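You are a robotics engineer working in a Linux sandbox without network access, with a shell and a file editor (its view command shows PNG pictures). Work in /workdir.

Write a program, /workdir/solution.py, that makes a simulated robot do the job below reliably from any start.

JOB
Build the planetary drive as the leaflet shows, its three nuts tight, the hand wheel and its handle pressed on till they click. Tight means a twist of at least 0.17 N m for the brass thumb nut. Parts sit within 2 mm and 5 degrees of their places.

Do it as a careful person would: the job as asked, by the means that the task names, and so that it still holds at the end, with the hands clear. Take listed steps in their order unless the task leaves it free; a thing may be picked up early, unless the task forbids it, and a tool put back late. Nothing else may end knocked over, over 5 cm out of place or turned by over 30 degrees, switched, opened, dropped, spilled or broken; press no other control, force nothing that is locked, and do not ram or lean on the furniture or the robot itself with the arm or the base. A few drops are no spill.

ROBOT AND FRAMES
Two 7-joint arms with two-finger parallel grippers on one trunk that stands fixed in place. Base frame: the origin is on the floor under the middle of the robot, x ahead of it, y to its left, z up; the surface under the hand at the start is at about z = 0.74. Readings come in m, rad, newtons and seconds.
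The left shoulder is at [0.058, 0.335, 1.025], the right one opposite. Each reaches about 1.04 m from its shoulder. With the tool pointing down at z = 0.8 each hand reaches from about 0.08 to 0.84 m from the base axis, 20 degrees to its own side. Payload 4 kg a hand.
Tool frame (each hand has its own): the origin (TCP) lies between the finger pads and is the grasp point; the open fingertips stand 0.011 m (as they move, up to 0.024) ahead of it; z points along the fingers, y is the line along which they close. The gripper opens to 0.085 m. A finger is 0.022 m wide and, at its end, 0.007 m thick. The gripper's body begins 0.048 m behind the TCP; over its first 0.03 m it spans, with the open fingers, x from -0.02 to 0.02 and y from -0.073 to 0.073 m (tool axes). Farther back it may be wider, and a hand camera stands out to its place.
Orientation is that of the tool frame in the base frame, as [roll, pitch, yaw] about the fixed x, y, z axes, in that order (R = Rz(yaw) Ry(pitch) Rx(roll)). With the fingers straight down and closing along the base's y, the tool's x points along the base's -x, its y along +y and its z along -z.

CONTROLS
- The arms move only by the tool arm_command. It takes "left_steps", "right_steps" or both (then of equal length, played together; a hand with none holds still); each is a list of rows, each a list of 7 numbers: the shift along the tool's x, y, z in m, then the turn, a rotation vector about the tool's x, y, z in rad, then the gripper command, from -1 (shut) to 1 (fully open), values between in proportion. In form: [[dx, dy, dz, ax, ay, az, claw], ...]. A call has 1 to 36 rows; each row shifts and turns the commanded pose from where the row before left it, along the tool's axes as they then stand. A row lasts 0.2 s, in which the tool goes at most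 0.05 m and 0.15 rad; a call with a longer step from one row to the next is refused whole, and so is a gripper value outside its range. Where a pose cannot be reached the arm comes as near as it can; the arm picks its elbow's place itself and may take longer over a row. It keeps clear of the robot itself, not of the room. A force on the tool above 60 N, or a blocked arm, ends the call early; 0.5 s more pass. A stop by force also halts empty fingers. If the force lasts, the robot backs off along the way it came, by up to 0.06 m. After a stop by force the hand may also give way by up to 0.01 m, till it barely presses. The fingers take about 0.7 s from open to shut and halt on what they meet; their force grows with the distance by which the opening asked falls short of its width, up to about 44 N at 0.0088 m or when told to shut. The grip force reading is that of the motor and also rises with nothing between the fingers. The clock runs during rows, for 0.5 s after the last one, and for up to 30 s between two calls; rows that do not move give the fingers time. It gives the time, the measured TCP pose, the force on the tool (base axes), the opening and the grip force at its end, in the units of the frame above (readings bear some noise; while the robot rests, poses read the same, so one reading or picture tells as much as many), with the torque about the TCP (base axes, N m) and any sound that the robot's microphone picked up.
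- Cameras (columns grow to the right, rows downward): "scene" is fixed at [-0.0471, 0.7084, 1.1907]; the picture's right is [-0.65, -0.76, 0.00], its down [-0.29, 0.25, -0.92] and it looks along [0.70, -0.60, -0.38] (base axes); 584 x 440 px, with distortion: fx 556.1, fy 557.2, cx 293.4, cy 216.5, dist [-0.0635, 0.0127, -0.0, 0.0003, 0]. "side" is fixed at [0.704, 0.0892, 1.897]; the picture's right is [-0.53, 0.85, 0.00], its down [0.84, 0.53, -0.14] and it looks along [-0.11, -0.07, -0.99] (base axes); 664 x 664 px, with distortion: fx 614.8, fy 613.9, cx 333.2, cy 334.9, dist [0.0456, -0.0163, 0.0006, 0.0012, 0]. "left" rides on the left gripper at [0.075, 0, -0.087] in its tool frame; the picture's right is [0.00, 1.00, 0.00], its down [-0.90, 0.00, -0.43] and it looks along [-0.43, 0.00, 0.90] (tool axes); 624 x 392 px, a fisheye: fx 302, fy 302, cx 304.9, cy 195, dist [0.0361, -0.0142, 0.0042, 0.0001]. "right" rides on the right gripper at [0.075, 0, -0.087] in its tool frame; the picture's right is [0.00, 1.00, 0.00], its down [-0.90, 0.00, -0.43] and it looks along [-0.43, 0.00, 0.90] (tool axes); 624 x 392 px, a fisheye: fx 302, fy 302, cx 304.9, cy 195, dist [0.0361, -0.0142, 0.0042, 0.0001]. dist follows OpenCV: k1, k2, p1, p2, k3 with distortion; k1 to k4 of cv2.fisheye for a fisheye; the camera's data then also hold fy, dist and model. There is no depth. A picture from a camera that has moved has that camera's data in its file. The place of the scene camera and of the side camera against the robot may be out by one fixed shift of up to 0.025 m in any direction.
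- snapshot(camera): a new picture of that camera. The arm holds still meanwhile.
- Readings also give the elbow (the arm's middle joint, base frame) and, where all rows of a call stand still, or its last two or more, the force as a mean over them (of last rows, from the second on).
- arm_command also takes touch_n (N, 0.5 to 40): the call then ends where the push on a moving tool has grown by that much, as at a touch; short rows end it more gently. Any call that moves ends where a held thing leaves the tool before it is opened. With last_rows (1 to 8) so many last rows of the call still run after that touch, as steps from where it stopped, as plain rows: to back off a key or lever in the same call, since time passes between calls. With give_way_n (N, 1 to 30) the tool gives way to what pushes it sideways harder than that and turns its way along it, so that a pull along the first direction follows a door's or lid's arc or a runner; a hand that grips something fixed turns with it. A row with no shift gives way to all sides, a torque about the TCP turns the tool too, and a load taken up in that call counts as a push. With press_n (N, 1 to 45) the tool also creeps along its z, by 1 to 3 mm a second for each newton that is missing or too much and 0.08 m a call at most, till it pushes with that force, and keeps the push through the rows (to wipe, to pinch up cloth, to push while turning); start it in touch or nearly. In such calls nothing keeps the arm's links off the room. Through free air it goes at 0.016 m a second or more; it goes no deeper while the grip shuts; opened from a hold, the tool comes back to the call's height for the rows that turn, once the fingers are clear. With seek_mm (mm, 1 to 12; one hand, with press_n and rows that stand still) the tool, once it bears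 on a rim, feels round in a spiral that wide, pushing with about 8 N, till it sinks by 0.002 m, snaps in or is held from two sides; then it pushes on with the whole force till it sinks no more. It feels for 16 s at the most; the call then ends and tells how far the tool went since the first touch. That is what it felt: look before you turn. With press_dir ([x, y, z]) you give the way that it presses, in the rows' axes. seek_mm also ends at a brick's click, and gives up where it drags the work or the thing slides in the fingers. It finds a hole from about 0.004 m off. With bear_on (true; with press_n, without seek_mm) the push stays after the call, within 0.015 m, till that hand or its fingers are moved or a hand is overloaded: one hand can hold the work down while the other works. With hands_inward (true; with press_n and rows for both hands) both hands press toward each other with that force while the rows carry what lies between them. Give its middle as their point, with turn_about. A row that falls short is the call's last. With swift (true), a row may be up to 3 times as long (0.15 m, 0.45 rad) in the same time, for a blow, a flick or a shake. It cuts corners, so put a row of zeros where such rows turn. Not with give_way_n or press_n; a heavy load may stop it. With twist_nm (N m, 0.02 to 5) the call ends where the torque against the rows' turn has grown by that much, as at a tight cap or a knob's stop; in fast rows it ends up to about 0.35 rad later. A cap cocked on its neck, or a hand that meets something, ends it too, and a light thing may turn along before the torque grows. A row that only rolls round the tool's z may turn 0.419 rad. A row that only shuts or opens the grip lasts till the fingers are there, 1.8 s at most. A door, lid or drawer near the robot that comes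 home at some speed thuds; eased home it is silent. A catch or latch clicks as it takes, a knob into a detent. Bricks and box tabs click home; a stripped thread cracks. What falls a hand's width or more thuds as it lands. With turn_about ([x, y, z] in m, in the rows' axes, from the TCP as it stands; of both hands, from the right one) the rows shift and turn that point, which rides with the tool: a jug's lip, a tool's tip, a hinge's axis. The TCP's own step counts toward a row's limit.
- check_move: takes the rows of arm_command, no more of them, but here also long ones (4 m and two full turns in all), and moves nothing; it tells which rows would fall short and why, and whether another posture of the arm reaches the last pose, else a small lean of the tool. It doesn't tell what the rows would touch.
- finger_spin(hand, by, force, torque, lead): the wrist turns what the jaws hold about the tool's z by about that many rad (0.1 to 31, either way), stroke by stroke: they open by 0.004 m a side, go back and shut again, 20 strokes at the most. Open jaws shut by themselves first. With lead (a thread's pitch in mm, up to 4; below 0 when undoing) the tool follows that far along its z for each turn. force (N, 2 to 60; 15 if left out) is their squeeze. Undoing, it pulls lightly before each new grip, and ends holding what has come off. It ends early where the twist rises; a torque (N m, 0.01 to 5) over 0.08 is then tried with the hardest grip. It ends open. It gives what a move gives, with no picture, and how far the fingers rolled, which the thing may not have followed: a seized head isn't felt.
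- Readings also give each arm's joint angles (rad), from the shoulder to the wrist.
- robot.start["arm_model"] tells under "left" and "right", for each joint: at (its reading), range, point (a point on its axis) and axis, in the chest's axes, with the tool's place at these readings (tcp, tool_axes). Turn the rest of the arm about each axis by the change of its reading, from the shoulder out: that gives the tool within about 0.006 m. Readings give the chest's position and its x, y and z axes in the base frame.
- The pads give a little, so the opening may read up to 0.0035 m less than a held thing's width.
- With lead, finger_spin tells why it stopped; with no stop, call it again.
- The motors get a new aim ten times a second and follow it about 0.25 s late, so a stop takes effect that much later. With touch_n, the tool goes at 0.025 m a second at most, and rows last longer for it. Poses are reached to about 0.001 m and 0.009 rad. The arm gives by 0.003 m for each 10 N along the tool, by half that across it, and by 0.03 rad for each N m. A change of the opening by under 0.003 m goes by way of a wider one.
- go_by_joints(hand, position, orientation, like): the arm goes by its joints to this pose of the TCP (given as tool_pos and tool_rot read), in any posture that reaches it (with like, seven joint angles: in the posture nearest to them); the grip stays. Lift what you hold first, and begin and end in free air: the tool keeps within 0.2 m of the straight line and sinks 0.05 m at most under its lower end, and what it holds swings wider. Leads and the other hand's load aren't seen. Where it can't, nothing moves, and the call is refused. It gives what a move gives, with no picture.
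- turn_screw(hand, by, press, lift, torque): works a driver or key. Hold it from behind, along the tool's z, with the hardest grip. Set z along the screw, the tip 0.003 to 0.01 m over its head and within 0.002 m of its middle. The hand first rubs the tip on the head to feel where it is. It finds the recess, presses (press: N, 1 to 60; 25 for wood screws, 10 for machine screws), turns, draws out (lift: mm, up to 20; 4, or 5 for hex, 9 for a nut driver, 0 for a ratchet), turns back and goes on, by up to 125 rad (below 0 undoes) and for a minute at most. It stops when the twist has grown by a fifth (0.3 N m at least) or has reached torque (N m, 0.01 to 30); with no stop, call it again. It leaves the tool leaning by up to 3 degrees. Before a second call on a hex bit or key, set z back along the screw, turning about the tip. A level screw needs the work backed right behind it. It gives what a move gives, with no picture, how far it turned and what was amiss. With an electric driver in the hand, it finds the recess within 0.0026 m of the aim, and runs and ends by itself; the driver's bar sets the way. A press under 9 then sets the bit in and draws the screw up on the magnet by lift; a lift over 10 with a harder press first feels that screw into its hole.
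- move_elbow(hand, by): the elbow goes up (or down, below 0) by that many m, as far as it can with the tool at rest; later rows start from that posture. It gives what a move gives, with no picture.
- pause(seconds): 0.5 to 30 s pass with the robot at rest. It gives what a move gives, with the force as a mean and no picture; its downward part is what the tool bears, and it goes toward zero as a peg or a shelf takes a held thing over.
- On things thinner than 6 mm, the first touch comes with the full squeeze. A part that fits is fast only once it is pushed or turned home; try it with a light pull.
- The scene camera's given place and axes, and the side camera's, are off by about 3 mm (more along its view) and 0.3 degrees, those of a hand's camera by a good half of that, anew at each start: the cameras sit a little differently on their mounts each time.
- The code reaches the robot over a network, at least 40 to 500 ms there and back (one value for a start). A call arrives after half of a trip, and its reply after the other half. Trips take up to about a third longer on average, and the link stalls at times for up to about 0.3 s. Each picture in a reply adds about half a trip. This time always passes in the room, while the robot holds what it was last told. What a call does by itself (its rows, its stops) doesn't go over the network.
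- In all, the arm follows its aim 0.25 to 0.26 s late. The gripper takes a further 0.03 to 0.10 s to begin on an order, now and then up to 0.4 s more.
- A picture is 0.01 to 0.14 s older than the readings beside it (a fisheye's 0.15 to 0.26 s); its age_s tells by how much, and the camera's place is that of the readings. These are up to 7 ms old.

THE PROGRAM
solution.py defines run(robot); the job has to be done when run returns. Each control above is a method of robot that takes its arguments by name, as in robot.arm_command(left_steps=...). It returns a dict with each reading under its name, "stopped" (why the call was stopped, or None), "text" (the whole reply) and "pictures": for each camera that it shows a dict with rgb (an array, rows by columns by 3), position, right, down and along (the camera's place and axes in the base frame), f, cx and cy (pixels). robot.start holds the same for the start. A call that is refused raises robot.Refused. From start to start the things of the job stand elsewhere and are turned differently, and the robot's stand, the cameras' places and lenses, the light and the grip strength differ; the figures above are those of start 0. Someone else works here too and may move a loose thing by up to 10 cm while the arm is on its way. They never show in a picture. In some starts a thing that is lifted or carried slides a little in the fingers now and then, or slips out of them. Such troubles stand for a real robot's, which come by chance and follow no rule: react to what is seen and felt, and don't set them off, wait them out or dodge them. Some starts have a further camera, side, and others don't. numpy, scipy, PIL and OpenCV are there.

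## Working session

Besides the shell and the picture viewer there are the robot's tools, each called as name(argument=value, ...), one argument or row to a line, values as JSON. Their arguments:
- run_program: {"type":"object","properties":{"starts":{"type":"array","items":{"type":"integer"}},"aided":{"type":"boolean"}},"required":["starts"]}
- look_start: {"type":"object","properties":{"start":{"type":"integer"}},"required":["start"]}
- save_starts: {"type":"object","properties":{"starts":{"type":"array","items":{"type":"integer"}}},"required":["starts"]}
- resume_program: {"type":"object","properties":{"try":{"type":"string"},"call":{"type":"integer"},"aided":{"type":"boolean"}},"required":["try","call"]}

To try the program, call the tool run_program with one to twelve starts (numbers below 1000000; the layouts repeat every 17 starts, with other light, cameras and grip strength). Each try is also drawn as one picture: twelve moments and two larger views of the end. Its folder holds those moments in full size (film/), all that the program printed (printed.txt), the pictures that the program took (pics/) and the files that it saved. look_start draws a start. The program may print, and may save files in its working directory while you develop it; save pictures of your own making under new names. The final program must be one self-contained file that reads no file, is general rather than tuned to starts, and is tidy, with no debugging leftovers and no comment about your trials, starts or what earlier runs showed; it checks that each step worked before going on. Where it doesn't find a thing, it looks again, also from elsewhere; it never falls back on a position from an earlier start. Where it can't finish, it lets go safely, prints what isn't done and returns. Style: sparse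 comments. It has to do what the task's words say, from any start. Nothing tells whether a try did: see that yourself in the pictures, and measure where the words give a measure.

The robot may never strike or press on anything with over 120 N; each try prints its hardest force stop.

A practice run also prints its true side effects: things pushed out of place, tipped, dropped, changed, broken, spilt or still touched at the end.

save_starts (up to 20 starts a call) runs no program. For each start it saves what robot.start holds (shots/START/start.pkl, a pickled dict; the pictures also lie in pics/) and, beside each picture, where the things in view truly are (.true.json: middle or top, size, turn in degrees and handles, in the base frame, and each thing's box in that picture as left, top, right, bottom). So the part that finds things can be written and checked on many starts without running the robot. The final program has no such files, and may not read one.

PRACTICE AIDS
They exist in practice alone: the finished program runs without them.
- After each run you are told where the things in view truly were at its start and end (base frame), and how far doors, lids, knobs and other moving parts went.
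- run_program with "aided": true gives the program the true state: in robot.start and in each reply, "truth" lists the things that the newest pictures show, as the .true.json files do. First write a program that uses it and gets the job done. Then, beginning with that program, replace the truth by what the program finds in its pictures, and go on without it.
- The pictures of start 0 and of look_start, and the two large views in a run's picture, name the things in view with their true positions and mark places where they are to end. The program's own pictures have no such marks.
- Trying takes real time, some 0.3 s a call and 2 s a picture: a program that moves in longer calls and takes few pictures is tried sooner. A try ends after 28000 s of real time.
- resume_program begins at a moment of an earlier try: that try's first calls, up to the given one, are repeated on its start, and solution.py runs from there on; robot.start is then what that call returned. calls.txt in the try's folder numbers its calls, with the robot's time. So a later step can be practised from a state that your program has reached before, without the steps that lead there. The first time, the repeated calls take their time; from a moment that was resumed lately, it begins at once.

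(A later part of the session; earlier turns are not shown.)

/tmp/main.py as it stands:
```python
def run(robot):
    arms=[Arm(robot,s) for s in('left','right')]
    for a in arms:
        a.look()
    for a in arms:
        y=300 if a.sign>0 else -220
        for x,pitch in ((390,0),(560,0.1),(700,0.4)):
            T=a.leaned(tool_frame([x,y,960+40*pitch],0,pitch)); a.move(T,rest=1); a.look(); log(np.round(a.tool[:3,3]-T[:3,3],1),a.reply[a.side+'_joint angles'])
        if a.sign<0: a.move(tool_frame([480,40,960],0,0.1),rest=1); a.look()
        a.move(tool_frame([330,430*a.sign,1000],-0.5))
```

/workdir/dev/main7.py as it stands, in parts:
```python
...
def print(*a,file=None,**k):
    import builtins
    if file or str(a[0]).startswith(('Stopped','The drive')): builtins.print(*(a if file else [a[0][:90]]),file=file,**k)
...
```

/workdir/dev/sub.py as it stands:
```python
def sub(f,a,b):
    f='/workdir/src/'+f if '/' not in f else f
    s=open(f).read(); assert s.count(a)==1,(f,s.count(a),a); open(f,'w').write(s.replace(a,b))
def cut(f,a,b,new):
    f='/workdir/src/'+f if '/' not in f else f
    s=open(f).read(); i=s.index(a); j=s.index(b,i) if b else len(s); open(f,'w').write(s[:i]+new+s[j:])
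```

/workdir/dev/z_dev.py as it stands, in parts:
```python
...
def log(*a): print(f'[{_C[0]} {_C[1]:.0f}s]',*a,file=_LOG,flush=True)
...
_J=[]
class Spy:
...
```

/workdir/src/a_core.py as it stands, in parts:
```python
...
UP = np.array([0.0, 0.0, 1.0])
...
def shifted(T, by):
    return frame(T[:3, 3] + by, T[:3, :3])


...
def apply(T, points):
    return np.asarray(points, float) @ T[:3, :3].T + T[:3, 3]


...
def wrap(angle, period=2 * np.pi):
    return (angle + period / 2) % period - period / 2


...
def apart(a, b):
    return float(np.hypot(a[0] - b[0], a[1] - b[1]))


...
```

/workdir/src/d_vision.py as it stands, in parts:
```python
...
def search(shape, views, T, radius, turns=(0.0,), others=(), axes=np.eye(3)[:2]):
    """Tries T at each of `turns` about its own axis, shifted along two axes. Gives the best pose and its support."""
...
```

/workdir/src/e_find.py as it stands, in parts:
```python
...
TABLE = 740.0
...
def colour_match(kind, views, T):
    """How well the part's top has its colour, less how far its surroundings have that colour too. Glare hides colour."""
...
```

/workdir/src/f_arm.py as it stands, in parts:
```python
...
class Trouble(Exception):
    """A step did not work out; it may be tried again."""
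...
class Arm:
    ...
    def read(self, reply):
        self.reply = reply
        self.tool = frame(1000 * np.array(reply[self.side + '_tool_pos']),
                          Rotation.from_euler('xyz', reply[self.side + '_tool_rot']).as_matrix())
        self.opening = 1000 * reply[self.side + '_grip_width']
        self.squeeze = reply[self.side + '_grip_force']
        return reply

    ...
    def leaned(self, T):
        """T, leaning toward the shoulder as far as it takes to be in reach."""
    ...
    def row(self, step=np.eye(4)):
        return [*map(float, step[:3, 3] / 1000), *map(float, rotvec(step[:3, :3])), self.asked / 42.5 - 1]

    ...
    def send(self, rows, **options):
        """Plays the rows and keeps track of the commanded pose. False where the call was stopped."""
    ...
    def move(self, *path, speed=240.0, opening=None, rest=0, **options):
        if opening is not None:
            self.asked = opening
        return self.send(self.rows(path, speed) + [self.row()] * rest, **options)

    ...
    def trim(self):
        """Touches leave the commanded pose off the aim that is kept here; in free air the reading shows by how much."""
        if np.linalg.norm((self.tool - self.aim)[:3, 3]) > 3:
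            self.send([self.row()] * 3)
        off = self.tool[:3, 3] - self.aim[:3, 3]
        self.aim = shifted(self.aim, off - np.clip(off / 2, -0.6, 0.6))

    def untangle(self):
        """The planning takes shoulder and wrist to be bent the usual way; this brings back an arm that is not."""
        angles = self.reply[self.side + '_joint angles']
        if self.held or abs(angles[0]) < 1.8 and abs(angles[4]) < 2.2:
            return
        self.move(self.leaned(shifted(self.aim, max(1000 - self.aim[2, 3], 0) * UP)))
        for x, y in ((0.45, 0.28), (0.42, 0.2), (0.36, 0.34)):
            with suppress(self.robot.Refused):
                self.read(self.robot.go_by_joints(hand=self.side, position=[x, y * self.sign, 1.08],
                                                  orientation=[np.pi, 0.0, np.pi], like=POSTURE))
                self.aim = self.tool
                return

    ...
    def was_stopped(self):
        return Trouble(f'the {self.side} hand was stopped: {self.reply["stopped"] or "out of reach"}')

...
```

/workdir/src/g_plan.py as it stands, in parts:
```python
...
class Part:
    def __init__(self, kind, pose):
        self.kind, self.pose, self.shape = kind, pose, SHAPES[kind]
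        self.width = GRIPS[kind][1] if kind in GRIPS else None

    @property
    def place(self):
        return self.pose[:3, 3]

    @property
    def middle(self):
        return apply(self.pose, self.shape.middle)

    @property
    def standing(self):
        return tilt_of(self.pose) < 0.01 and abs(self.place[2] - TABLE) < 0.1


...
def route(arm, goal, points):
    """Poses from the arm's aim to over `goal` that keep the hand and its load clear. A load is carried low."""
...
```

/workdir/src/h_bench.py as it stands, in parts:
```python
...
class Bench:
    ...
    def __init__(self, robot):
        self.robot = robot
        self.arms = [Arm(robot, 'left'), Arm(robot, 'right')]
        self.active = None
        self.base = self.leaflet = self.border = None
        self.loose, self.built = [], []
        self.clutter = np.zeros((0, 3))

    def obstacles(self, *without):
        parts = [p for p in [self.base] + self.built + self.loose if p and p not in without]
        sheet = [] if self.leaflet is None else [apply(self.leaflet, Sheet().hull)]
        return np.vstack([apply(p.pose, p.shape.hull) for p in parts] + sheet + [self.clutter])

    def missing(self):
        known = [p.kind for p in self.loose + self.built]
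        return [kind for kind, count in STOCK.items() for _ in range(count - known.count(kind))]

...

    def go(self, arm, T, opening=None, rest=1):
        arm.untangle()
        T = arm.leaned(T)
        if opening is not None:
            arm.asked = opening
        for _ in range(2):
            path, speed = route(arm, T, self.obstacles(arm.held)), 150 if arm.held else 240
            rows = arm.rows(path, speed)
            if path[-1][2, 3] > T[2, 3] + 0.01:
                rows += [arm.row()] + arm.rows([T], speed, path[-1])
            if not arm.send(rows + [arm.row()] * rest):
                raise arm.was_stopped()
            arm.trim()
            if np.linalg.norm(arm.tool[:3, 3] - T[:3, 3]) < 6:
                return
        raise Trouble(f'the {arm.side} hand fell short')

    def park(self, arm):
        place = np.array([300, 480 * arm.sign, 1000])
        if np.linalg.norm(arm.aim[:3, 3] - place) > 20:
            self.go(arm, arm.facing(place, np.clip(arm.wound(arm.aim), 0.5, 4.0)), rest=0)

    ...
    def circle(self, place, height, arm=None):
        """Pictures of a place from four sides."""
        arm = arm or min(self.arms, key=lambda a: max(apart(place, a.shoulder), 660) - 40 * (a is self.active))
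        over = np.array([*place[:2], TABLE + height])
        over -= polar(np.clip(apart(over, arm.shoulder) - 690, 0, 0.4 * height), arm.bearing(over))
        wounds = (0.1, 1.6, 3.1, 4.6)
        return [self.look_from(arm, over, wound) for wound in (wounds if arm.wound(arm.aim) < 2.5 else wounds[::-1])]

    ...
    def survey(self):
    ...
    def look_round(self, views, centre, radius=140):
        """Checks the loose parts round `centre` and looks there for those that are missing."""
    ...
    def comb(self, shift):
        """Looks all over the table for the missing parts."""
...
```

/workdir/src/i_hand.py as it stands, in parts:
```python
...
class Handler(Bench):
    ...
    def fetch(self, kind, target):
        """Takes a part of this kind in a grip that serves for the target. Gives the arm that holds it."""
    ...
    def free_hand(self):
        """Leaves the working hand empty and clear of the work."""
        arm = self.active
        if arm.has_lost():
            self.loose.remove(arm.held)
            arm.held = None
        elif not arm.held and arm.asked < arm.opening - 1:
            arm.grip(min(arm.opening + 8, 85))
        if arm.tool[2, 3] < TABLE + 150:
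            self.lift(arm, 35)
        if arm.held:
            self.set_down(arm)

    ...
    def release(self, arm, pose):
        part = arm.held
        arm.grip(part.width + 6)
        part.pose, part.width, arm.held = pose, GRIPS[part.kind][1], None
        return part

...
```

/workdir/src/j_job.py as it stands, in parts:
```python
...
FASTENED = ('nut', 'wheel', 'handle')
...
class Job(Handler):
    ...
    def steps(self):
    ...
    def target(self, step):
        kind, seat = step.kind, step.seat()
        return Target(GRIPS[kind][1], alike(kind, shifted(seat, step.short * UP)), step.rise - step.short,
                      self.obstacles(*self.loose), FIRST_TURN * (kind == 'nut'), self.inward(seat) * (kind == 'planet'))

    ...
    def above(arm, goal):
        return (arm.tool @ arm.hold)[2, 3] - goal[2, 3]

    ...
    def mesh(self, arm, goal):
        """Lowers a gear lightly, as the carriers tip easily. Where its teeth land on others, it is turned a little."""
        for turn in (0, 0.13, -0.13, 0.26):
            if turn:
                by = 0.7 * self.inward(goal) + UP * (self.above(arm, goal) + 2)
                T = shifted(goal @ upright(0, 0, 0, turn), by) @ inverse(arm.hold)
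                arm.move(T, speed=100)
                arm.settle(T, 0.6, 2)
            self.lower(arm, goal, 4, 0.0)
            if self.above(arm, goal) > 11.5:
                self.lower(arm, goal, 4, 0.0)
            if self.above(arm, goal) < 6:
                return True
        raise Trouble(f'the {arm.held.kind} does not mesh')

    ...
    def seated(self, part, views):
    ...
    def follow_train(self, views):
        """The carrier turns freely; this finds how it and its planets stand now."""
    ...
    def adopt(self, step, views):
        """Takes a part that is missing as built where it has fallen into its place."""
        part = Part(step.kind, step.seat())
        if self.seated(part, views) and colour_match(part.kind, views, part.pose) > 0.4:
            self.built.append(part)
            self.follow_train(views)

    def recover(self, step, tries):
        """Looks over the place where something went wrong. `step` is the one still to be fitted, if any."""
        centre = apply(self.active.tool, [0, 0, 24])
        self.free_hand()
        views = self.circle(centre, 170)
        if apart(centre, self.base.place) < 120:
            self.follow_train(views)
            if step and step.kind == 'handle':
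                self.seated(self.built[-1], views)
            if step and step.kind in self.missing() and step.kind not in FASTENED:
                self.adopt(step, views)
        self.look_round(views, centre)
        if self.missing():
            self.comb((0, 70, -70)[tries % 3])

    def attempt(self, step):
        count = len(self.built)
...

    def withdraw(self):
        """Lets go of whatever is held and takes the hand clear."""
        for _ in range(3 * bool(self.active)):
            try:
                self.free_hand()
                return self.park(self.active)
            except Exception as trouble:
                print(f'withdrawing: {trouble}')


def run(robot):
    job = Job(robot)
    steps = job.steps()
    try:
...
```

```bash
cd /workdir; python - <<'E'
import cv2,glob,numpy as np
fs=[f for f in sorted(glob.glob('shots/2*/pics/000_side.png'))][:6]
print(fs)
ims=[cv2.resize(cv2.imread(f),(500,500)) for f in fs]
while len(ims)<6: ims.append(np.zeros((500,500,3),np.uint8))
cv2.imwrite('/tmp/a.png',np.vstack([np.hstack(ims[:3]),np.hstack(ims[3:])]))
E
grep -n "=====\|TROUBLE\|carrier\|planets\|lowered\|built" runs/039_start139/log.txt | sed -n 1,110p | cut -c1-170
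```

```text
['shots/2/pics/000_side.png', 'shots/200/pics/000_side.png', 'shots/201/pics/000_side.png', 'shots/202/pics/000_side.png', 'shots/203/pics/000_side.png', 'shots/204/pics/000_side.png']
26:[36 62s] sun carrier 0.60(449,-152)
32:[36 62s] pulley carrier 0.58(476,441)
35:[36 62s] ===== 0 bearing
44:[49 95s]   lowered [-0.05 -0.27  0.22] rot [ 0.1  0.  -0. ] F [-2.7 -1.5  6.3] w 25.4
46:[53 101s]   built bearing [-0.11  0.01  0.32] yaw 0.0 score 0.80
48:[53 101s] ===== 1 pulley carrier
50:[53 101s] pick pulley carrier left [476. 441. 740.] yaw 4.36 lean 0
52:[56 108s]   seen pulley carrier [0.4 1.3 0. ] score 0.53 colour 1.00
57:[67 126s]   lowered [ 0.69 -0.24  0.52] rot [ 0.1 -0.3 -0.3] F [-1.1  0.7  7.7] w 10.1
59:[71 132s]   built pulley carrier [ 0.01 -0.15 -1.01] yaw -0.0 score 0.62
60:[71 132s]   carrier by -0.0 to -0.0 score 0.61
62:[71 132s] ===== 2 ring
72:[86 157s]   lowered [ 0.46 -0.5  -0.67] rot [-0.  -0.  -0.3] F [-3.   1.6  1.1] w 16.6
74:[90 162s]   built ring [-0.16 -0.04 -0.32] yaw -0.6 score 0.68
75:[90 162s]   carrier by 0.0 to -0.0 score 0.63
77:[90 162s] ===== 3 planet
86:[104 181s]   lowered [ 0.21 -0.44 -0.18] rot [-0.1  0.2  0.2] F [0.5 0.3 1.1] w 15.0
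88:[108 186s]   built planet [ 0.36 -0.54 -0.33] yaw 0.0 score 0.65
89:[108 186s]   carrier by -0.6 to -0.7 score 0.64
91:[108 186s] ===== 4 planet
100:[119 204s]   lowered [-0.15 -1.07 -0.18] rot [-0.1  0.2  0. ] F [-0.6 -0.2  0.1] w 15.2
102:[123 209s]   built planet [ 0.01 -0.92 -0.18] yaw 0.0 score 0.66
103:[123 209s]   carrier by 0.8 to 0.2 score 0.63
105:[123 209s] ===== 5 planet
114:[135 231s]   lowered [-0.64 -0.97  0.82] rot [0.1 0.  0.1] F [-0.5 -0.3  0.1] w 16.3
116:[139 236s]   built planet [-0.99 -0.91 -0.05] yaw 0.0 score 0.61
117:[139 236s]   carrier by 0.2 to 0.4 score 0.59
118:[139 236s]   planets [0.6  0.65 0.61]
119:[139 236s]   carrier to -1.3
121:[139 236s] ===== 6 sun carrier
123:[139 236s] pick sun carrier right [ 449. -152.  740.] yaw -2.69 lean 0
125:[141 240s]   seen sun carrier [-0.  -0.1  0. ] score 0.60 colour 1.00
131:[152 256s]   lowered [0.53 0.23 6.62] rot [-0.  -0.1 -0.1] F [ 0.6  0.6 -0.2] w 9.6
133:[155 259s]   lowered [0.44 0.56 6.71] rot [-0.1 -0.1  7.3] F [1.2 1.  0.7] w 9.6
135:[159 264s]   lowered [0.66 0.02 6.42] rot [ 0.1 -0.1 -7.3] F [ 1.8  1.2 -0.1] w 9.6
137:[161 266s]   lowered [0.57 0.69 6.31] rot [ 0.1  0.3 14.7] F [ 0.1 -0.1  0.8] w 9.6
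138:[161 266s] TROUBLE the sun carrier does not mesh
142:[164 271s] TROUBLE the right hand was stopped: stopped in row 11 (right hand): the held thing left the tool; the commanded pose is now the measured one
147:[173 288s]     stray sun carrier misfit 0.19 tilt 0 at [421.   3. 759.] low 1.1 score 0.60
148:[173 288s]     stray sun carrier misfit 0.26 tilt 178 at [421.   3. 768.] low 3.6 score 0.38
149:[173 288s]     stray sun carrier misfit 0.19 tilt 0 at [421.   3. 759.] low 1.1 score 0.60
150:[173 288s]     stray sun carrier misfit 0.19 tilt 0 at [421.   3. 759.] low 1.1 score 0.59
151:[173 288s]     stray sun carrier misfit 0.59 tilt 175 at [422.   6. 759.] low -7.7 score 0.19
152:[173 288s]     stray sun carrier misfit 0.62 tilt 175 at [422.   6. 760.] low -6.2 score 0.16
157:[181 305s]     stray sun carrier misfit 0.18 tilt 1 at [420.   4. 757.] low -0.2 score 0.54
158:[181 305s]     stray sun carrier misfit 0.33 tilt 179 at [420.   4. 767.] low 2.9 score 0.34
159:[181 305s]     stray sun carrier misfit 0.18 tilt 1 at [420.   4. 757.] low -0.2 score 0.54
160:[181 305s]     stray sun carrier misfit 0.18 tilt 1 at [420.   4. 757.] low -0.3 score 0.55
161:[181 305s]     stray sun carrier misfit 0.62 tilt 180 at [418.   5. 756.] low -7.7 score 0.16
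162:[181 305s]     stray sun carrier misfit 0.49 tilt 177 at [422.   6. 761.] low -4.6 score 0.16
163:[181 305s]   traced sun carrier score 0.49 at [420.8   3.5 739.5] tilt 1
164:[181 305s]   seen sun carrier [-0.1 -0.   0. ] score 0.53 colour 1.00
166:[181 305s] pick sun carrier right [421.   3. 740.] yaw -3.78 lean 0
168:[183 311s]   seen sun carrier [ 0.  -0.4  0. ] score 0.55 colour 1.00
174:[192 325s]   lowered [ 0.18 -0.45  9.62] rot [ 0.  -0.   0.3] F [-0.6 -0.2  1.5] w 10.1
176:[194 327s]   lowered [-0.06 -0.13  9.72] rot [-0.   0.1  7.2] F [0.  0.3 0.7] w 10.1
177:[196 330s]   lowered [-0.99  0.74 -0.18] rot [-0.   0.1 -7.2] F [0.9 0.1 0.2] w 10.1
179:[200 335s]   built sun carrier [-0.58  0.54 -0.07] yaw -7.5 score 0.63
180:[200 335s]   carrier by -7.5 to -10.4 score 0.63
182:[200 335s] ===== 7 ring
191:[216 362s]   lowered [ 0.1  -0.15  0.34] rot [ 0.2 -0.1 -0.3] F [0.3 2.3 4.6] w 17.2
193:[220 367s]   built ring [-0.08 -0.48  0.24] yaw 0.2 score 0.59
194:[220 367s]   carrier by 0.0 to -10.4 score 0.57
196:[220 367s] ===== 8 planet
203:[228 381s] TROUBLE the right hand was stopped: stopped in row 7 (right hand): the held thing left the tool; the commanded pose is now the measured one
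239:[262 440s]   lowered [0.16 0.13 0.11] rot [-0.1  0.1  0.2] F [0.5 1.7 0.4] w 15.0
241:[266 445s]   built planet [-0.03 -0.1   0.16] yaw -0.0 score 0.65
242:[266 445s]   carrier by -2.4 to -12.8 score 0.58
244:[266 445s] ===== 9 planet
253:[280 467s]   lowered [-0.61 -0.29  1.11] rot [0.3 0.3 0.1] F [ 0.6 -0.1 -0.2] w 15.4
255:[284 472s]   built planet [-0.87 -0.39 -0.05] yaw -0.0 score 0.59
256:[284 472s]   carrier by 2.4 to -10.3 score 0.60
258:[284 472s] ===== 10 planet
267:[300 495s]   lowered [-0.06 -0.96  0.11] rot [ 0.1 -0.1 -0.2] F [-0.3 -0.4  0.5] w 16.1
269:[305 501s]   built planet [-0.31 -0.84 -0.23] yaw -0.1 score 0.61
270:[305 501s]   carrier by -0.7 to -11.1 score 0.55
271:[305 501s]   planets [0.6  0.61 0.62]
272:[305 501s]   carrier to -11.1
274:[305 501s] ===== 11 sun
283:[319 521s]   lowered [-0.03 -0.28 -0.19] rot [0.  0.  0.2] F [ 0.4 -0.2  0.3] w 8.9
285:[323 526s]   built sun [-0.5  -0.64 -0.97] yaw -0.2 score 0.52
286:[323 526s]   carrier by 0.2 to -10.9 score 0.47
287:[323 526s]   planets [0.58 0.62 0.59]
288:[323 526s]   carrier to -10.8
290:[333 546s]   built sun [-0.07  0.55 -0.99] yaw 0.3 score 0.52
291:[333 546s]   carrier by -1.8 to -1.1 score 0.51
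292:[333 546s]   planets [0.56 0.63 0.61]
293:[333 546s]   carrier to -0.4
295:[333 546s] ===== 12 bridge
305:[345 569s]   lowered [ 2.08  0.16 14.42] rot [ 0.2 -0.   0.1] F [ 0.1 -0.3  1.7] w 9.7
310:[354 579s]   lowered [ 0.03  0.14 -0.25] rot [-0.4 -0.1  0. ] F [-2.  -2.4  6.2] w 9.7
312:[358 584s]   built bridge [ 0.29  0.44 -0.13] yaw -0.1 score 0.60
314:[358 584s] ===== 13 bearing
323:[370 606s]   lowered [ 1.   -0.77 -1.28] rot [-0.3  0.3  0.1] F [ 0.2 -0.1  0.2] w 25.5
325:[374 611s]   built bearing [0.29 0.29 1.55] yaw 0.0 score 0.81
328:[378 617s] ===== 14 nut
338:[390 636s]   lowered [ 0.05 -0.46  0.02] rot [-0.3  0.2 -0. ] F [-0.3  0.   0.3] w 23.5
343:[397 645s]   built nut [-0.38 -0.86  0.61] yaw 0.0 score 0.62
358:[452 808s]   built nut [-0.51 -0.67  0.01] yaw 0.0 score 0.67
360:[452 808s] ===== 15 nut
370:[471 838s]   lowered [-0.38 -0.21  0.02] rot [-0.2  0.   0.2] F [-0.4 -0.9 -0.2] w 23.9
375:[478 847s]   built nut [-0.36 -0.36 -0.18] yaw 0.0 score 0.61
390:[528 993s]   built nut [-0.35 -0.22 -0.18] yaw 0.0 score 0.66
392:[528 993s] ===== 16 nut
402:[542 1017s]   lowered [ 0.07 -0.16  0.02] rot [ 0.1 -0.4 -0.1] F [ 0.  -0.7  0.3] w 23.3
407:[549 1026s]   built nut [-0.15 -0.74  0.67] yaw 0.0 score 0.66
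422:[600 1177s]   built nut [-0.3  -0.67  0.45] yaw 0.0 score 0.63
424:[600 1177s] ===== 17 wheel
434:[612 1202s]   lowered [ 1.17  0.11 -0.18] rot [-0.2  0.1 -0.1] F [-0.8  0.4  0.8] w 53.6
436:[616 1206s]   built wheel [0.07 0.16 0.02] yaw -2.7 score 0.54
```

View /tmp/a.png

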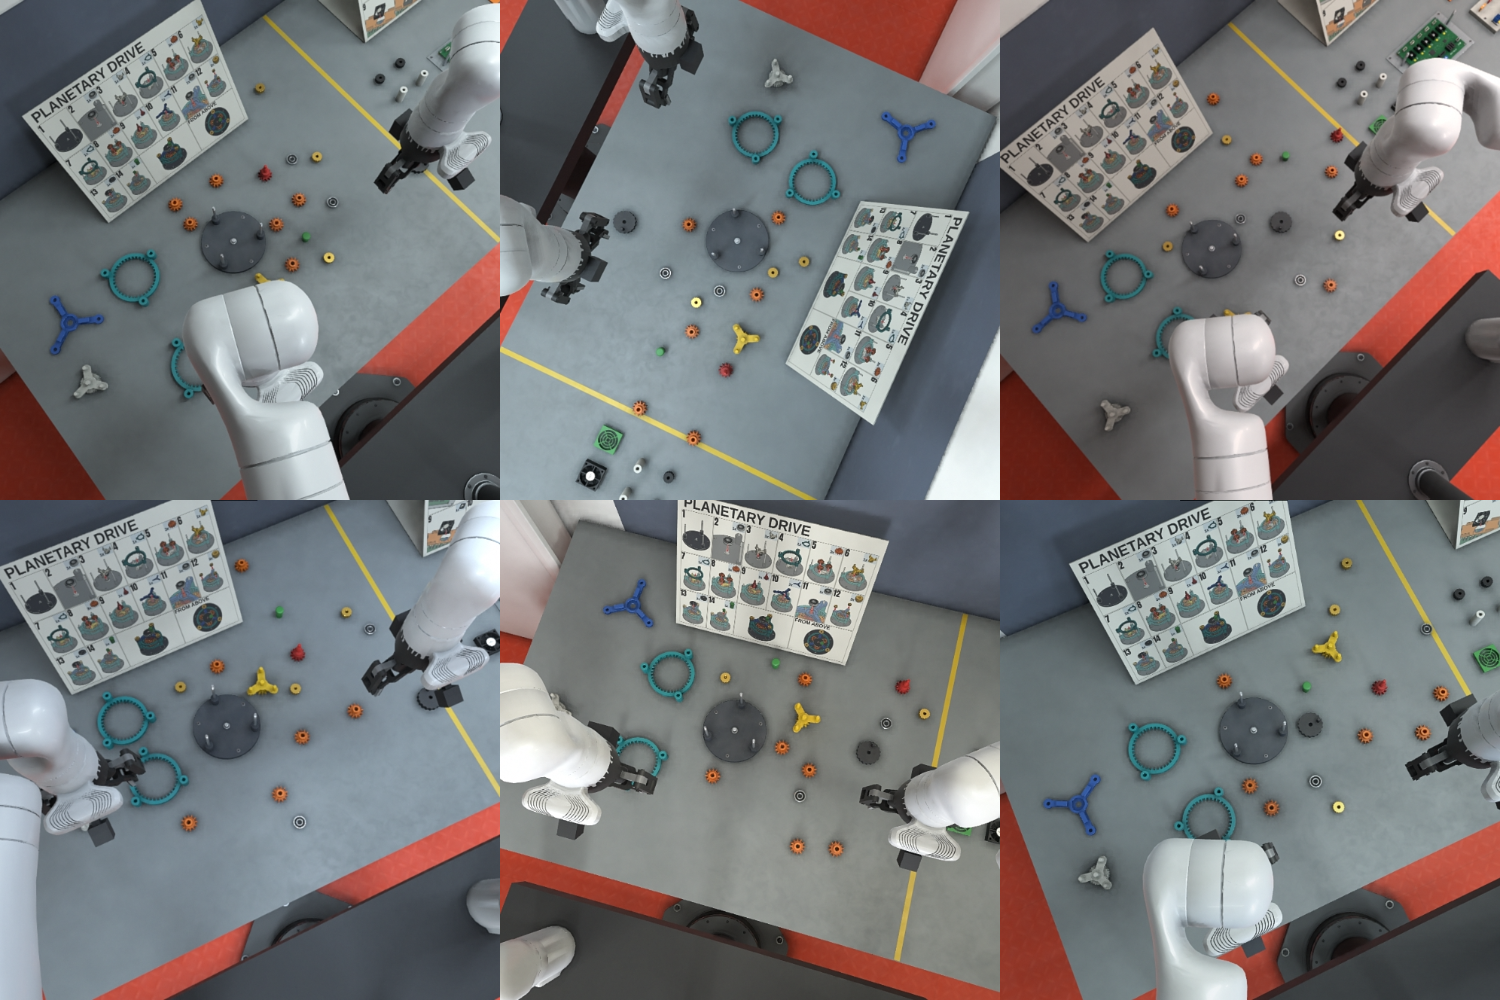

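```bash
cd /workdir; python - <<'E'
import re,glob,numpy as np,collections
H=collections.defaultdict(list); seqs=[]
for f in sorted(glob.glob('runs/03[3-9]_*/log.txt')):
    kind=None; cur=None
    for l in open(f):
        m=re.search(r'===== (\d+) (.*)',l)
        if m: kind=m.group(2); idx=int(m.group(1))
        if 'over seat' in l:
            cur=[f[5:-8],idx,kind,re.search(r'yaw (\S+) lean (\d+)',l).groups(),[],None]
            if kind in('planet','sun','sun carrier'): seqs.append(cur)
        m=re.search(r'lowered \[(.*?)\] rot \[(.*?)\]',l)
        if m and cur:
            p=list(map(float,m.group(1).split())); r=list(map(float,m.group(2).split()))
            cur[4].append((round(p[2],1),round(r[2])))
        if cur and cur[5] is None:
            if 'TROUBLE' in l: cur[5]=l.split('TROUBLE')[1].strip()[:40]
            elif 'built' in l: cur[5]='ok '+l.split('built')[1].strip()
print(len(seqs))
for k in('planet','sun carrier','sun'):
    S=[s for s in seqs if s[2]==k]
    print(k,len(S),'first-time',sum(len(s[4])==1 and s[4][0][0]<2 for s in S))
    for s in S:
        if not(len(s[4])==1 and s[4][0][0]<2): print('  ',s[0],s[1],s[3],s[4],s[5])
E
```

```text
Traceback (most recent call last):
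  File "<stdin>", line 9, in <module>
NameError: name 'idx' is not defined. Did you mean: 'id'?
```

```bash
cd /workdir; cat > dev/meshrep.py <<'E'
import re,glob,numpy as np,collections,sys
seqs=[]
for f in sorted(glob.glob('runs/%s_*/log.txt'%sys.argv[1])):
    kind=None; cur=None; idx=-1
    for l in open(f):
        m=re.search(r'===== (\d+) (.*)',l)
        if m: kind=m.group(2); idx=int(m.group(1))
        if 'over seat' in l:
            cur=[f[5:-8],idx,kind,re.search(r'yaw (\S+) lean (\d+)',l).groups(),[],None]
            if kind in('planet','sun','sun carrier'): seqs.append(cur)
        m=re.search(r'lowered \[(.*?)\] rot \[(.*?)\]',l)
        if m and cur:
            p=list(map(float,m.group(1).split())); r=list(map(float,m.group(2).split()))
            cur[4].append((round(p[2],1),round(r[2])))
        if cur and cur[5] is None:
            if 'TROUBLE' in l: cur[5]=l.split('TROUBLE')[1].strip()[:40]
            elif 'built' in l: cur[5]='ok'
print(len(seqs))
for k in('planet','sun carrier','sun'):
    S=[s for s in seqs if s[2]==k]
    print(k,len(S),'first-time',sum(len(s[4])==1 and s[4][0][0]<2 for s in S))
    for s in S:
        if not(len(s[4])==1 and s[4][0][0]<2): print('  ',s[0],s[1],*s[3],*s[4],s[5])
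E
python dev/meshrep.py '03[689]'
```

```text
168
planet 127 first-time 112
   036_start119 4 1.56 0 (13.9, -1) (13.6, -1) (14.9, 8) (9.3, 8) (-0.1, -8) ok
   036_start120 3 -0.27 0 (14.4, 0) (12.1, 0) (-0.3, 7) ok
   036_start124 3 2.62 0 (13.4, 0) (13.0, 0) (13.7, 7) (14.1, 8) (9.7, -8) (0.6, 15) ok
   038_start131 4 1.64 0 (11.7, 0) (11.0, 0) (10.8, 7) (11.1, -8) (11.2, 15) the planet does not mesh
   038_start132 5 -2.67 0 (12.6, 0) (11.0, -1) (-0.3, 8) ok
   038_start132 9 -4.49 0 (14.4, 0) (14.1, 0) (9.2, 8) (-0.2, -7) ok
   039_start136 5 0.70 0 (10.8, 0) (9.9, 7) (10.2, -7) (10.4, 15) the planet does not mesh
   039_start137 4 1.54 0 (11.8, 0) (10.4, 0) (9.7, 8) (10.6, -7) (10.7, 15) the planet does not mesh
   039_start137 4 4.57 0 (14.2, 0) (13.9, 0) (0.7, 7) ok
   039_start141 4 1.59 0 (13.8, 0) (-0.7, 0) ok
   039_start143 3 2.61 0 (13.9, 0) (12.8, 0) (13.2, 8) (11.1, 8) (0.1, -7) ok
   039_start143 9 1.64 6 (13.7, 0) (0.1, 0) ok
   039_start144 4 1.54 0 (13.9, 0) (-0.1, 0) ok
   039_start145 4 1.56 0 (14.7, 0) (-0.3, 0) ok
   039_start146 3 2.40 0 (12.0, 0) (0.2, 0) ok
sun carrier 21 first-time 19
   039_start139 6 -2.38 0 (6.6, 0) (6.7, 7) (6.4, -7) (6.3, 15) the sun carrier does not mesh
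   039_start139 6 -4.23 0 (9.6, 0) (9.7, 7) (-0.2, -7) ok
sun 20 first-time 19
   039_start136 11 -4.18 0 (12.9, 0) (0.7, 0) ok
```

```bash
cd /workdir; ls dev; cat dev/build.py dev/main1.py dev/main2.py dev/sub.py dev/final.py
```

```text
build.py
dimfit.py
dv.py
fake.py
final.py
fitdims.py
geo.py
leaf.py
lib0.py
lint.py
main1.py
main2.py
main3.py
main4.py
main5.py
main6.py
main7.py
main8.py
meshrep.py
mount0.pkl
rep.py
stray.py
sub.py
truth.py
v.py
wheelend.py
z_dev.py
import sys,glob,base64,pickle
# usage: build.py main.py [state.pkl]
s=''.join(open(f).read() for f in sorted(glob.glob('/workdir/src/[a-y]_*.py')))+open('/workdir/dev/z_dev.py').read()
blob=None
if len(sys.argv)>2:
    b=open(sys.argv[2],'rb').read(); blob=base64.b64encode(b).decode(); print('call',pickle.loads(b)['call'])
s+=f'\nBLOB={blob!r}\n'+open(sys.argv[1]).read()
open('/workdir/solution.py','w').write(s); compile(s,'s','exec')

_run=run; _init=Job.__init__; _attempt=Job.attempt
def _init2(self,robot): _init(self,robot); _J.append(self)
def _attempt2(self,step):
    dump(self,f'{len(self.built):02d}'); log('=====',len(self.built),step.kind); return _attempt(self,step)
Job.__init__=_init2; Job.attempt=_attempt2
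def run(robot): _run(Spy(robot))
def run(robot):
    robot=Spy(robot)
    job=Job(robot); _J.append(job)
    def scan(arm,goal):
        g=inverse(arm.hold); inward=(job.base.place-goal[:3,3])*[1,1,0]/30
        def at(h,deg,r): return shifted(goal,h*UP+r*inward)@upright(0,0,0,np.radians(deg))@g
        arm.move(shifted(arm.aim,-UP*(job.above(arm,goal)-12)),touch_n=4); log('on pin',where(arm,goal))
        for r in ((0,1.2,-0.8) if arm.held.kind=='planet' else (0,)):
            out=[]
            for deg in (0,4,-4,8,-8,12,-12):
                arm.move(at(12,deg,r),speed=100); arm.settle(at(12,deg,r),0.5,2)
                arm.move(shifted(arm.aim,-UP*(job.above(arm,goal)-4)),touch_n=3)
                E=arm.tool@arm.hold; d=E[:3,3]-goal[:3,3]
                out.append(f'{deg}:{d[2]:.0f}({d@inward:.1f},{d@np.cross(inward,UP):.1f})')
                arm.move(shifted(arm.aim,UP*(12-job.above(arm,goal))),speed=100)
            log('SCAN r',r,' '.join(out),'w',arm.opening)
        arm.move(at(12,15,0),speed=100); arm.settle(at(12,15,0),0.5,2)
        job.check_hold(arm)
        job.mesh(arm,goal)
    try:
        job.survey()
        for i,step in enumerate(job.steps()[:12]):
            log('=====',i,step.kind)
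            if i in (3,5,6,9,11): step.put=scan
            job.attempt(step); dump(job,f'{i+1:02d}')
        job.park(job.active); print('done')
    except Exception:
        log(_tb.format_exc()); print(_tb.format_exc()[-300:])
def sub(f,a,b):
    f='/workdir/src/'+f if '/' not in f else f
    s=open(f).read(); assert s.count(a)==1,(f,s.count(a),a); open(f,'w').write(s.replace(a,b))
def cut(f,a,b,new):
    f='/workdir/src/'+f if '/' not in f else f
    s=open(f).read(); i=s.index(a); j=s.index(b,i) if b else len(s); open(f,'w').write(s[:i]+new+s[j:])
import glob,re,ast
s=''.join(open(f).read() for f in sorted(glob.glob('/workdir/src/[a-y]_*.py')))
out=[]
for l in s.split('\n'):
    if l.strip().startswith('log('): continue
    out.append(l)
s='\n'.join(out)
assert not re.search(r'\blog\(|[^.]\bwhere\(|_tb|open\(',s), re.search(r'\blog\(|[^.]\bwhere\(|_tb|open\(',s)
compile(s,'s','exec')
open('/workdir/solution.py','w').write(s); print(len(out),'lines')
```

```bash
cd /workdir; python - <<'E'
import sys; sys.path.insert(0,'dev')
from sub import *
cut('f_arm.py','    def untangle(self):','        self.move(self.leaned(shifted(self.aim, max(1000','''    @property
    def tangled(self):
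        """The planning takes shoulder and wrist to be bent the usual way, but the arm may drift out of that."""
        angles = self.reply[self.side + '_joint angles']
        return abs(angles[0]) > 1.8 or angles[1] < -0.25 or abs(angles[4]) > 2.2

    def untangle(self):
        if not self.tangled:
            return
''')
cut('h_bench.py','    def go(self','    def park','''    def go(self, arm, T, opening=None, rest=1):
        T = arm.leaned(T)
        if opening is not None:
            arm.asked = opening
        for last in (False, False, True):
            arm.untangle()
            path, speed = route(arm, T, self.obstacles(arm.held)), 150 if arm.held else 240
            rows = arm.rows(path, speed)
            if path[-1][2, 3] > T[2, 3] + 0.01:
                rows += [arm.row()] + arm.rows([T], speed, path[-1])
            if not arm.send(rows + [arm.row()] * rest):
                raise arm.was_stopped()
            arm.trim()
            if np.linalg.norm(arm.tool[:3, 3] - T[:3, 3]) < 6 and (last or arm.held or not arm.tangled):
                return
        raise Trouble(f'the {arm.side} hand fell short')

''')
sub('h_bench.py','np.array([300, 480 * arm.sign, 1000])','np.array([430, 560 * arm.sign, 1000])')
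sub('i_hand.py','''        if arm.tool[2, 3] < TABLE + 150:
''','''        arm.untangle()
        if arm.tool[2, 3] < TABLE + 150:
''')
sub('h_bench.py','''        self.loose, self.built = [], []
''','''        self.loose, self.built, self.mishaps = [], [], []
''')
cut('j_job.py','    def recover(self','        if self.missing():\n            self.comb((0','''    def recover(self, step, tries):
        """Looks over the places where something went wrong. `step` is the one still to be fitted, if any."""
        place = apply(self.active.tool, [0, 0, 24])
        self.mishaps = [p for p in self.mishaps[-2:] if apart(p, place) > 50] + [place]
        self.free_hand()
        while self.mishaps:
            centre = self.mishaps.pop()
            views = self.circle(centre, 170)
            if apart(centre, self.base.place) < 120:
                self.follow_train(views)
                if step and step.kind == 'handle':
                    self.seated(self.built[-1], views)
                if step and step.kind in self.missing() and step.kind not in FASTENED and self.adopt(step, views):
                    step = None
            self.look_round(views, centre)
''')
sub('j_job.py','''        if self.seated(part, views) and colour_match(part.kind, views, part.pose) > 0.4:
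            self.built.append(part)
            self.follow_train(views)
''','''        if not self.seated(part, views) or colour_match(part.kind, views, part.pose) < 0.4:
            return False
        self.built.append(part)
        self.follow_train(views)
        return True
''')
sub('j_job.py','''            if self.above(arm, goal) > 11.5:
''','''            if self.above(arm, goal) > 11.5 or 6 <= self.above(arm, goal) < 8.5:
''')
cut('j_job.py','    def withdraw(self):','\n\ndef run','''    def withdraw(self):
        """Lets go of whatever is held, at worst on what lies right below, and takes the hand clear."""
        arm = self.active
        for last in (False, False, False, True) * bool(arm):
            try:
                if last and arm.held:
                    arm.move(shifted(arm.aim, UP * (TABLE - arm.aim[2, 3])), touch_n=3)
                    self.release(arm, arm.tool @ arm.hold)
                self.free_hand()
                return self.park(arm)
            except Exception as trouble:
                print(f'withdrawing: {trouble}')
''')
E
cat dev/main4.py | head -30; cat dev/main8.py; grep -n "self.mishaps\|def adopt" -A0 src/*.py
```

```text
def run(robot):
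    robot=Spy(robot)
    job=Job(robot); _J.append(job)
    rng=np.random.default_rng(int(abs(job.arms[0].tool[0,3])*1000)%1000)
    res=[]
    try:
        job.survey(); dump(job,'00')
        kinds=list(rng.permutation(['planet','nut','handle','sun','sun carrier','wheel','bearing','pulley carrier','nut','planet']))[:6]
        for kind in kinds:
            try:
                log('===== TEST',kind)
                best=(np.inf,None)
                for part in [p for p in job.loose if p.kind==kind]:
                    own=apply(part.pose,part.shape.skin); pts=job.obstacles(part)
                    opts=[(c-3*(leaning(T)/15)**2+10*abs(leaning(T)/15-0.85)+pen,(a,T,w,part)) for c,T,w in waist_grips(part) if leaning(T)>8 for a,pen in job.arm_costs()]
                    def extra(o,b):
                        a,T,w,_=o
                        if not a.reaches(T) or crowding(T,w+SPARE,pts)>3 or any(clearance(shifted(T,u*UP),w+SPARE,own)<0.7 for u in (0,6,14)): return np.inf
                        return 0 if a.can_follow(a.leaned(shifted(T,100*UP)),T) else np.inf
                    best=min(best,cheapest(opts,extra),key=lambda b:b[0])
                if best[1] is None: log('skip'); continue
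                arm,T,w,part=best[1]; part.width=w
                job.travel(arm,job.clear_above(arm,shifted(T,35*UP),8),w+SPARE); job.seize(part,arm,T,22*UP)
                p0=upright_pitch(arm.hold); H=resting(part,arm.hold,-np.sign(p0)*rng.uniform(0.7,0.85))
                for k in range(60):
                    spot=job.base.place+polar(rng.uniform(130,260),np.pi+rng.uniform(-1.7,1.7))
                    T=upright(*spot[:2],TABLE+rng.choice([12,30,70]),rng.uniform(0,6.3))@H
                    if arm.reaches(T) and clearance(T,w+20,job.obstacles(part))>15 and cKDTree(job.obstacles(part)[:,:2]).query(spot[:2])[0]>part.shape.radius+8 and arm.can_follow(T): break
                job.travel(arm,T); arm.grip(w+16); arm.grip(0)
                log('DROPPED',kind,np.round(apply(arm.tool@arm.hold,part.shape.middle)),'tilt',np.degrees(tilt_of(arm.tool@arm.hold)))
_A=ASIDE; _fit=Job.fit; _rng=[None]
def _fit2(self,step):
    global ASIDE
    e=polar(ERR,_rng[0].uniform(0,6.28)) * (step.put.__name__!='mesh')
    log('INJECT',np.round(e,1)); ASIDE=[a+e for a in _A]
    return _fit(self,step)
Job.fit=_fit2
_run=run; _init=Job.__init__; _attempt=Job.attempt
def _init2(self,robot):
    _init(self,robot); _J.append(self); _rng[0]=np.random.default_rng(int(abs(self.arms[0].tool[0,3])*1000)%1000)
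def _attempt2(self,step):
    dump(self,f'{len(self.built):02d}'); log('=====',len(self.built),step.kind); return _attempt(self,step)
Job.__init__=_init2; Job.attempt=_attempt2
def run(robot): _run(Spy(robot))
ERR=1.8
src/h_bench.py:16:        self.loose, self.built, self.mishaps = [], [], []
--
src/j_job.py:303:    def adopt(self, step, views):
--
src/j_job.py:315:        self.mishaps = [p for p in self.mishaps[-2:] if apart(p, place) > 50] + [place]
--
src/j_job.py:317:        while self.mishaps:
src/j_job.py:318:            centre = self.mishaps.pop()
```

```bash
cd /workdir; cat > dev/main9.py <<'E'
# tangles the arm on purpose: on arrival over a part, and while holding
def tangle(arm):
    q=arm.reply[arm.side+'_joint angles']
    like=[float(wrap(q[0]+np.pi)),-q[1],float(wrap(q[2]+np.pi)),q[3],q[4],q[5],q[6]]
    try:
        arm.read(arm.robot.go_by_joints(hand=arm.side,position=arm.reply[arm.side+'_tool_pos'],orientation=arm.reply[arm.side+'_tool_rot'],like=like)); arm.aim=arm.tool
    except arm.robot.Refused as e: log('refused',e)
    log('TANGLED?',arm.tangled,np.round(q,1),np.round(arm.reply[arm.side+'_joint angles'],1))
FLAG=[None]
_trim=Arm.trim
def _trim2(self):
    _trim(self)
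    if FLAG[0]=='arrive' and self is _J[0].active and not self.held and self.tool[2,3]<900:
        FLAG[0]=None; self.move(shifted(self.aim,100*UP),rest=1); tangle(self); self.move(shifted(self.aim,-100*UP),rest=1)
    if FLAG[0] in('hold','holdtrouble') and self.held:
        f=FLAG[0]; FLAG[0]=None; self.move(shifted(self.aim,100*UP),rest=1); tangle(self); self.move(shifted(self.aim,-100*UP),rest=1)
        if f=='holdtrouble': raise Trouble('test')
Arm.trim=_trim2
_un=Arm.untangle
def _un2(self):
    t=self.tangled; _un(self)
    if t: log('UNTANGLED',np.round(self.reply[self.side+'_joint angles'],1),self.opening)
Arm.untangle=_un2
def run(robot):
    robot=Spy(robot)
    job=Job(robot); _J.append(job)
    try:
        job.survey()
        for i,(step,flag) in enumerate(zip(job.steps(),['arrive','hold','holdtrouble','hold','arrive','holdtrouble'])):
            log('=====',i,step.kind,flag); FLAG[0]=flag
            job.attempt(step)
        print('done')
        step=job.steps()[6]; arm=job.fetch(step.kind,job.target(step))
        def no(arm): raise Trouble('no room (test)')
        job.set_down=no
    except Exception:
        log(_tb.format_exc()); print(_tb.format_exc()[-300:])
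    job.withdraw()
E
python dev/build.py dev/main9.py
```

```text
(no output)
```

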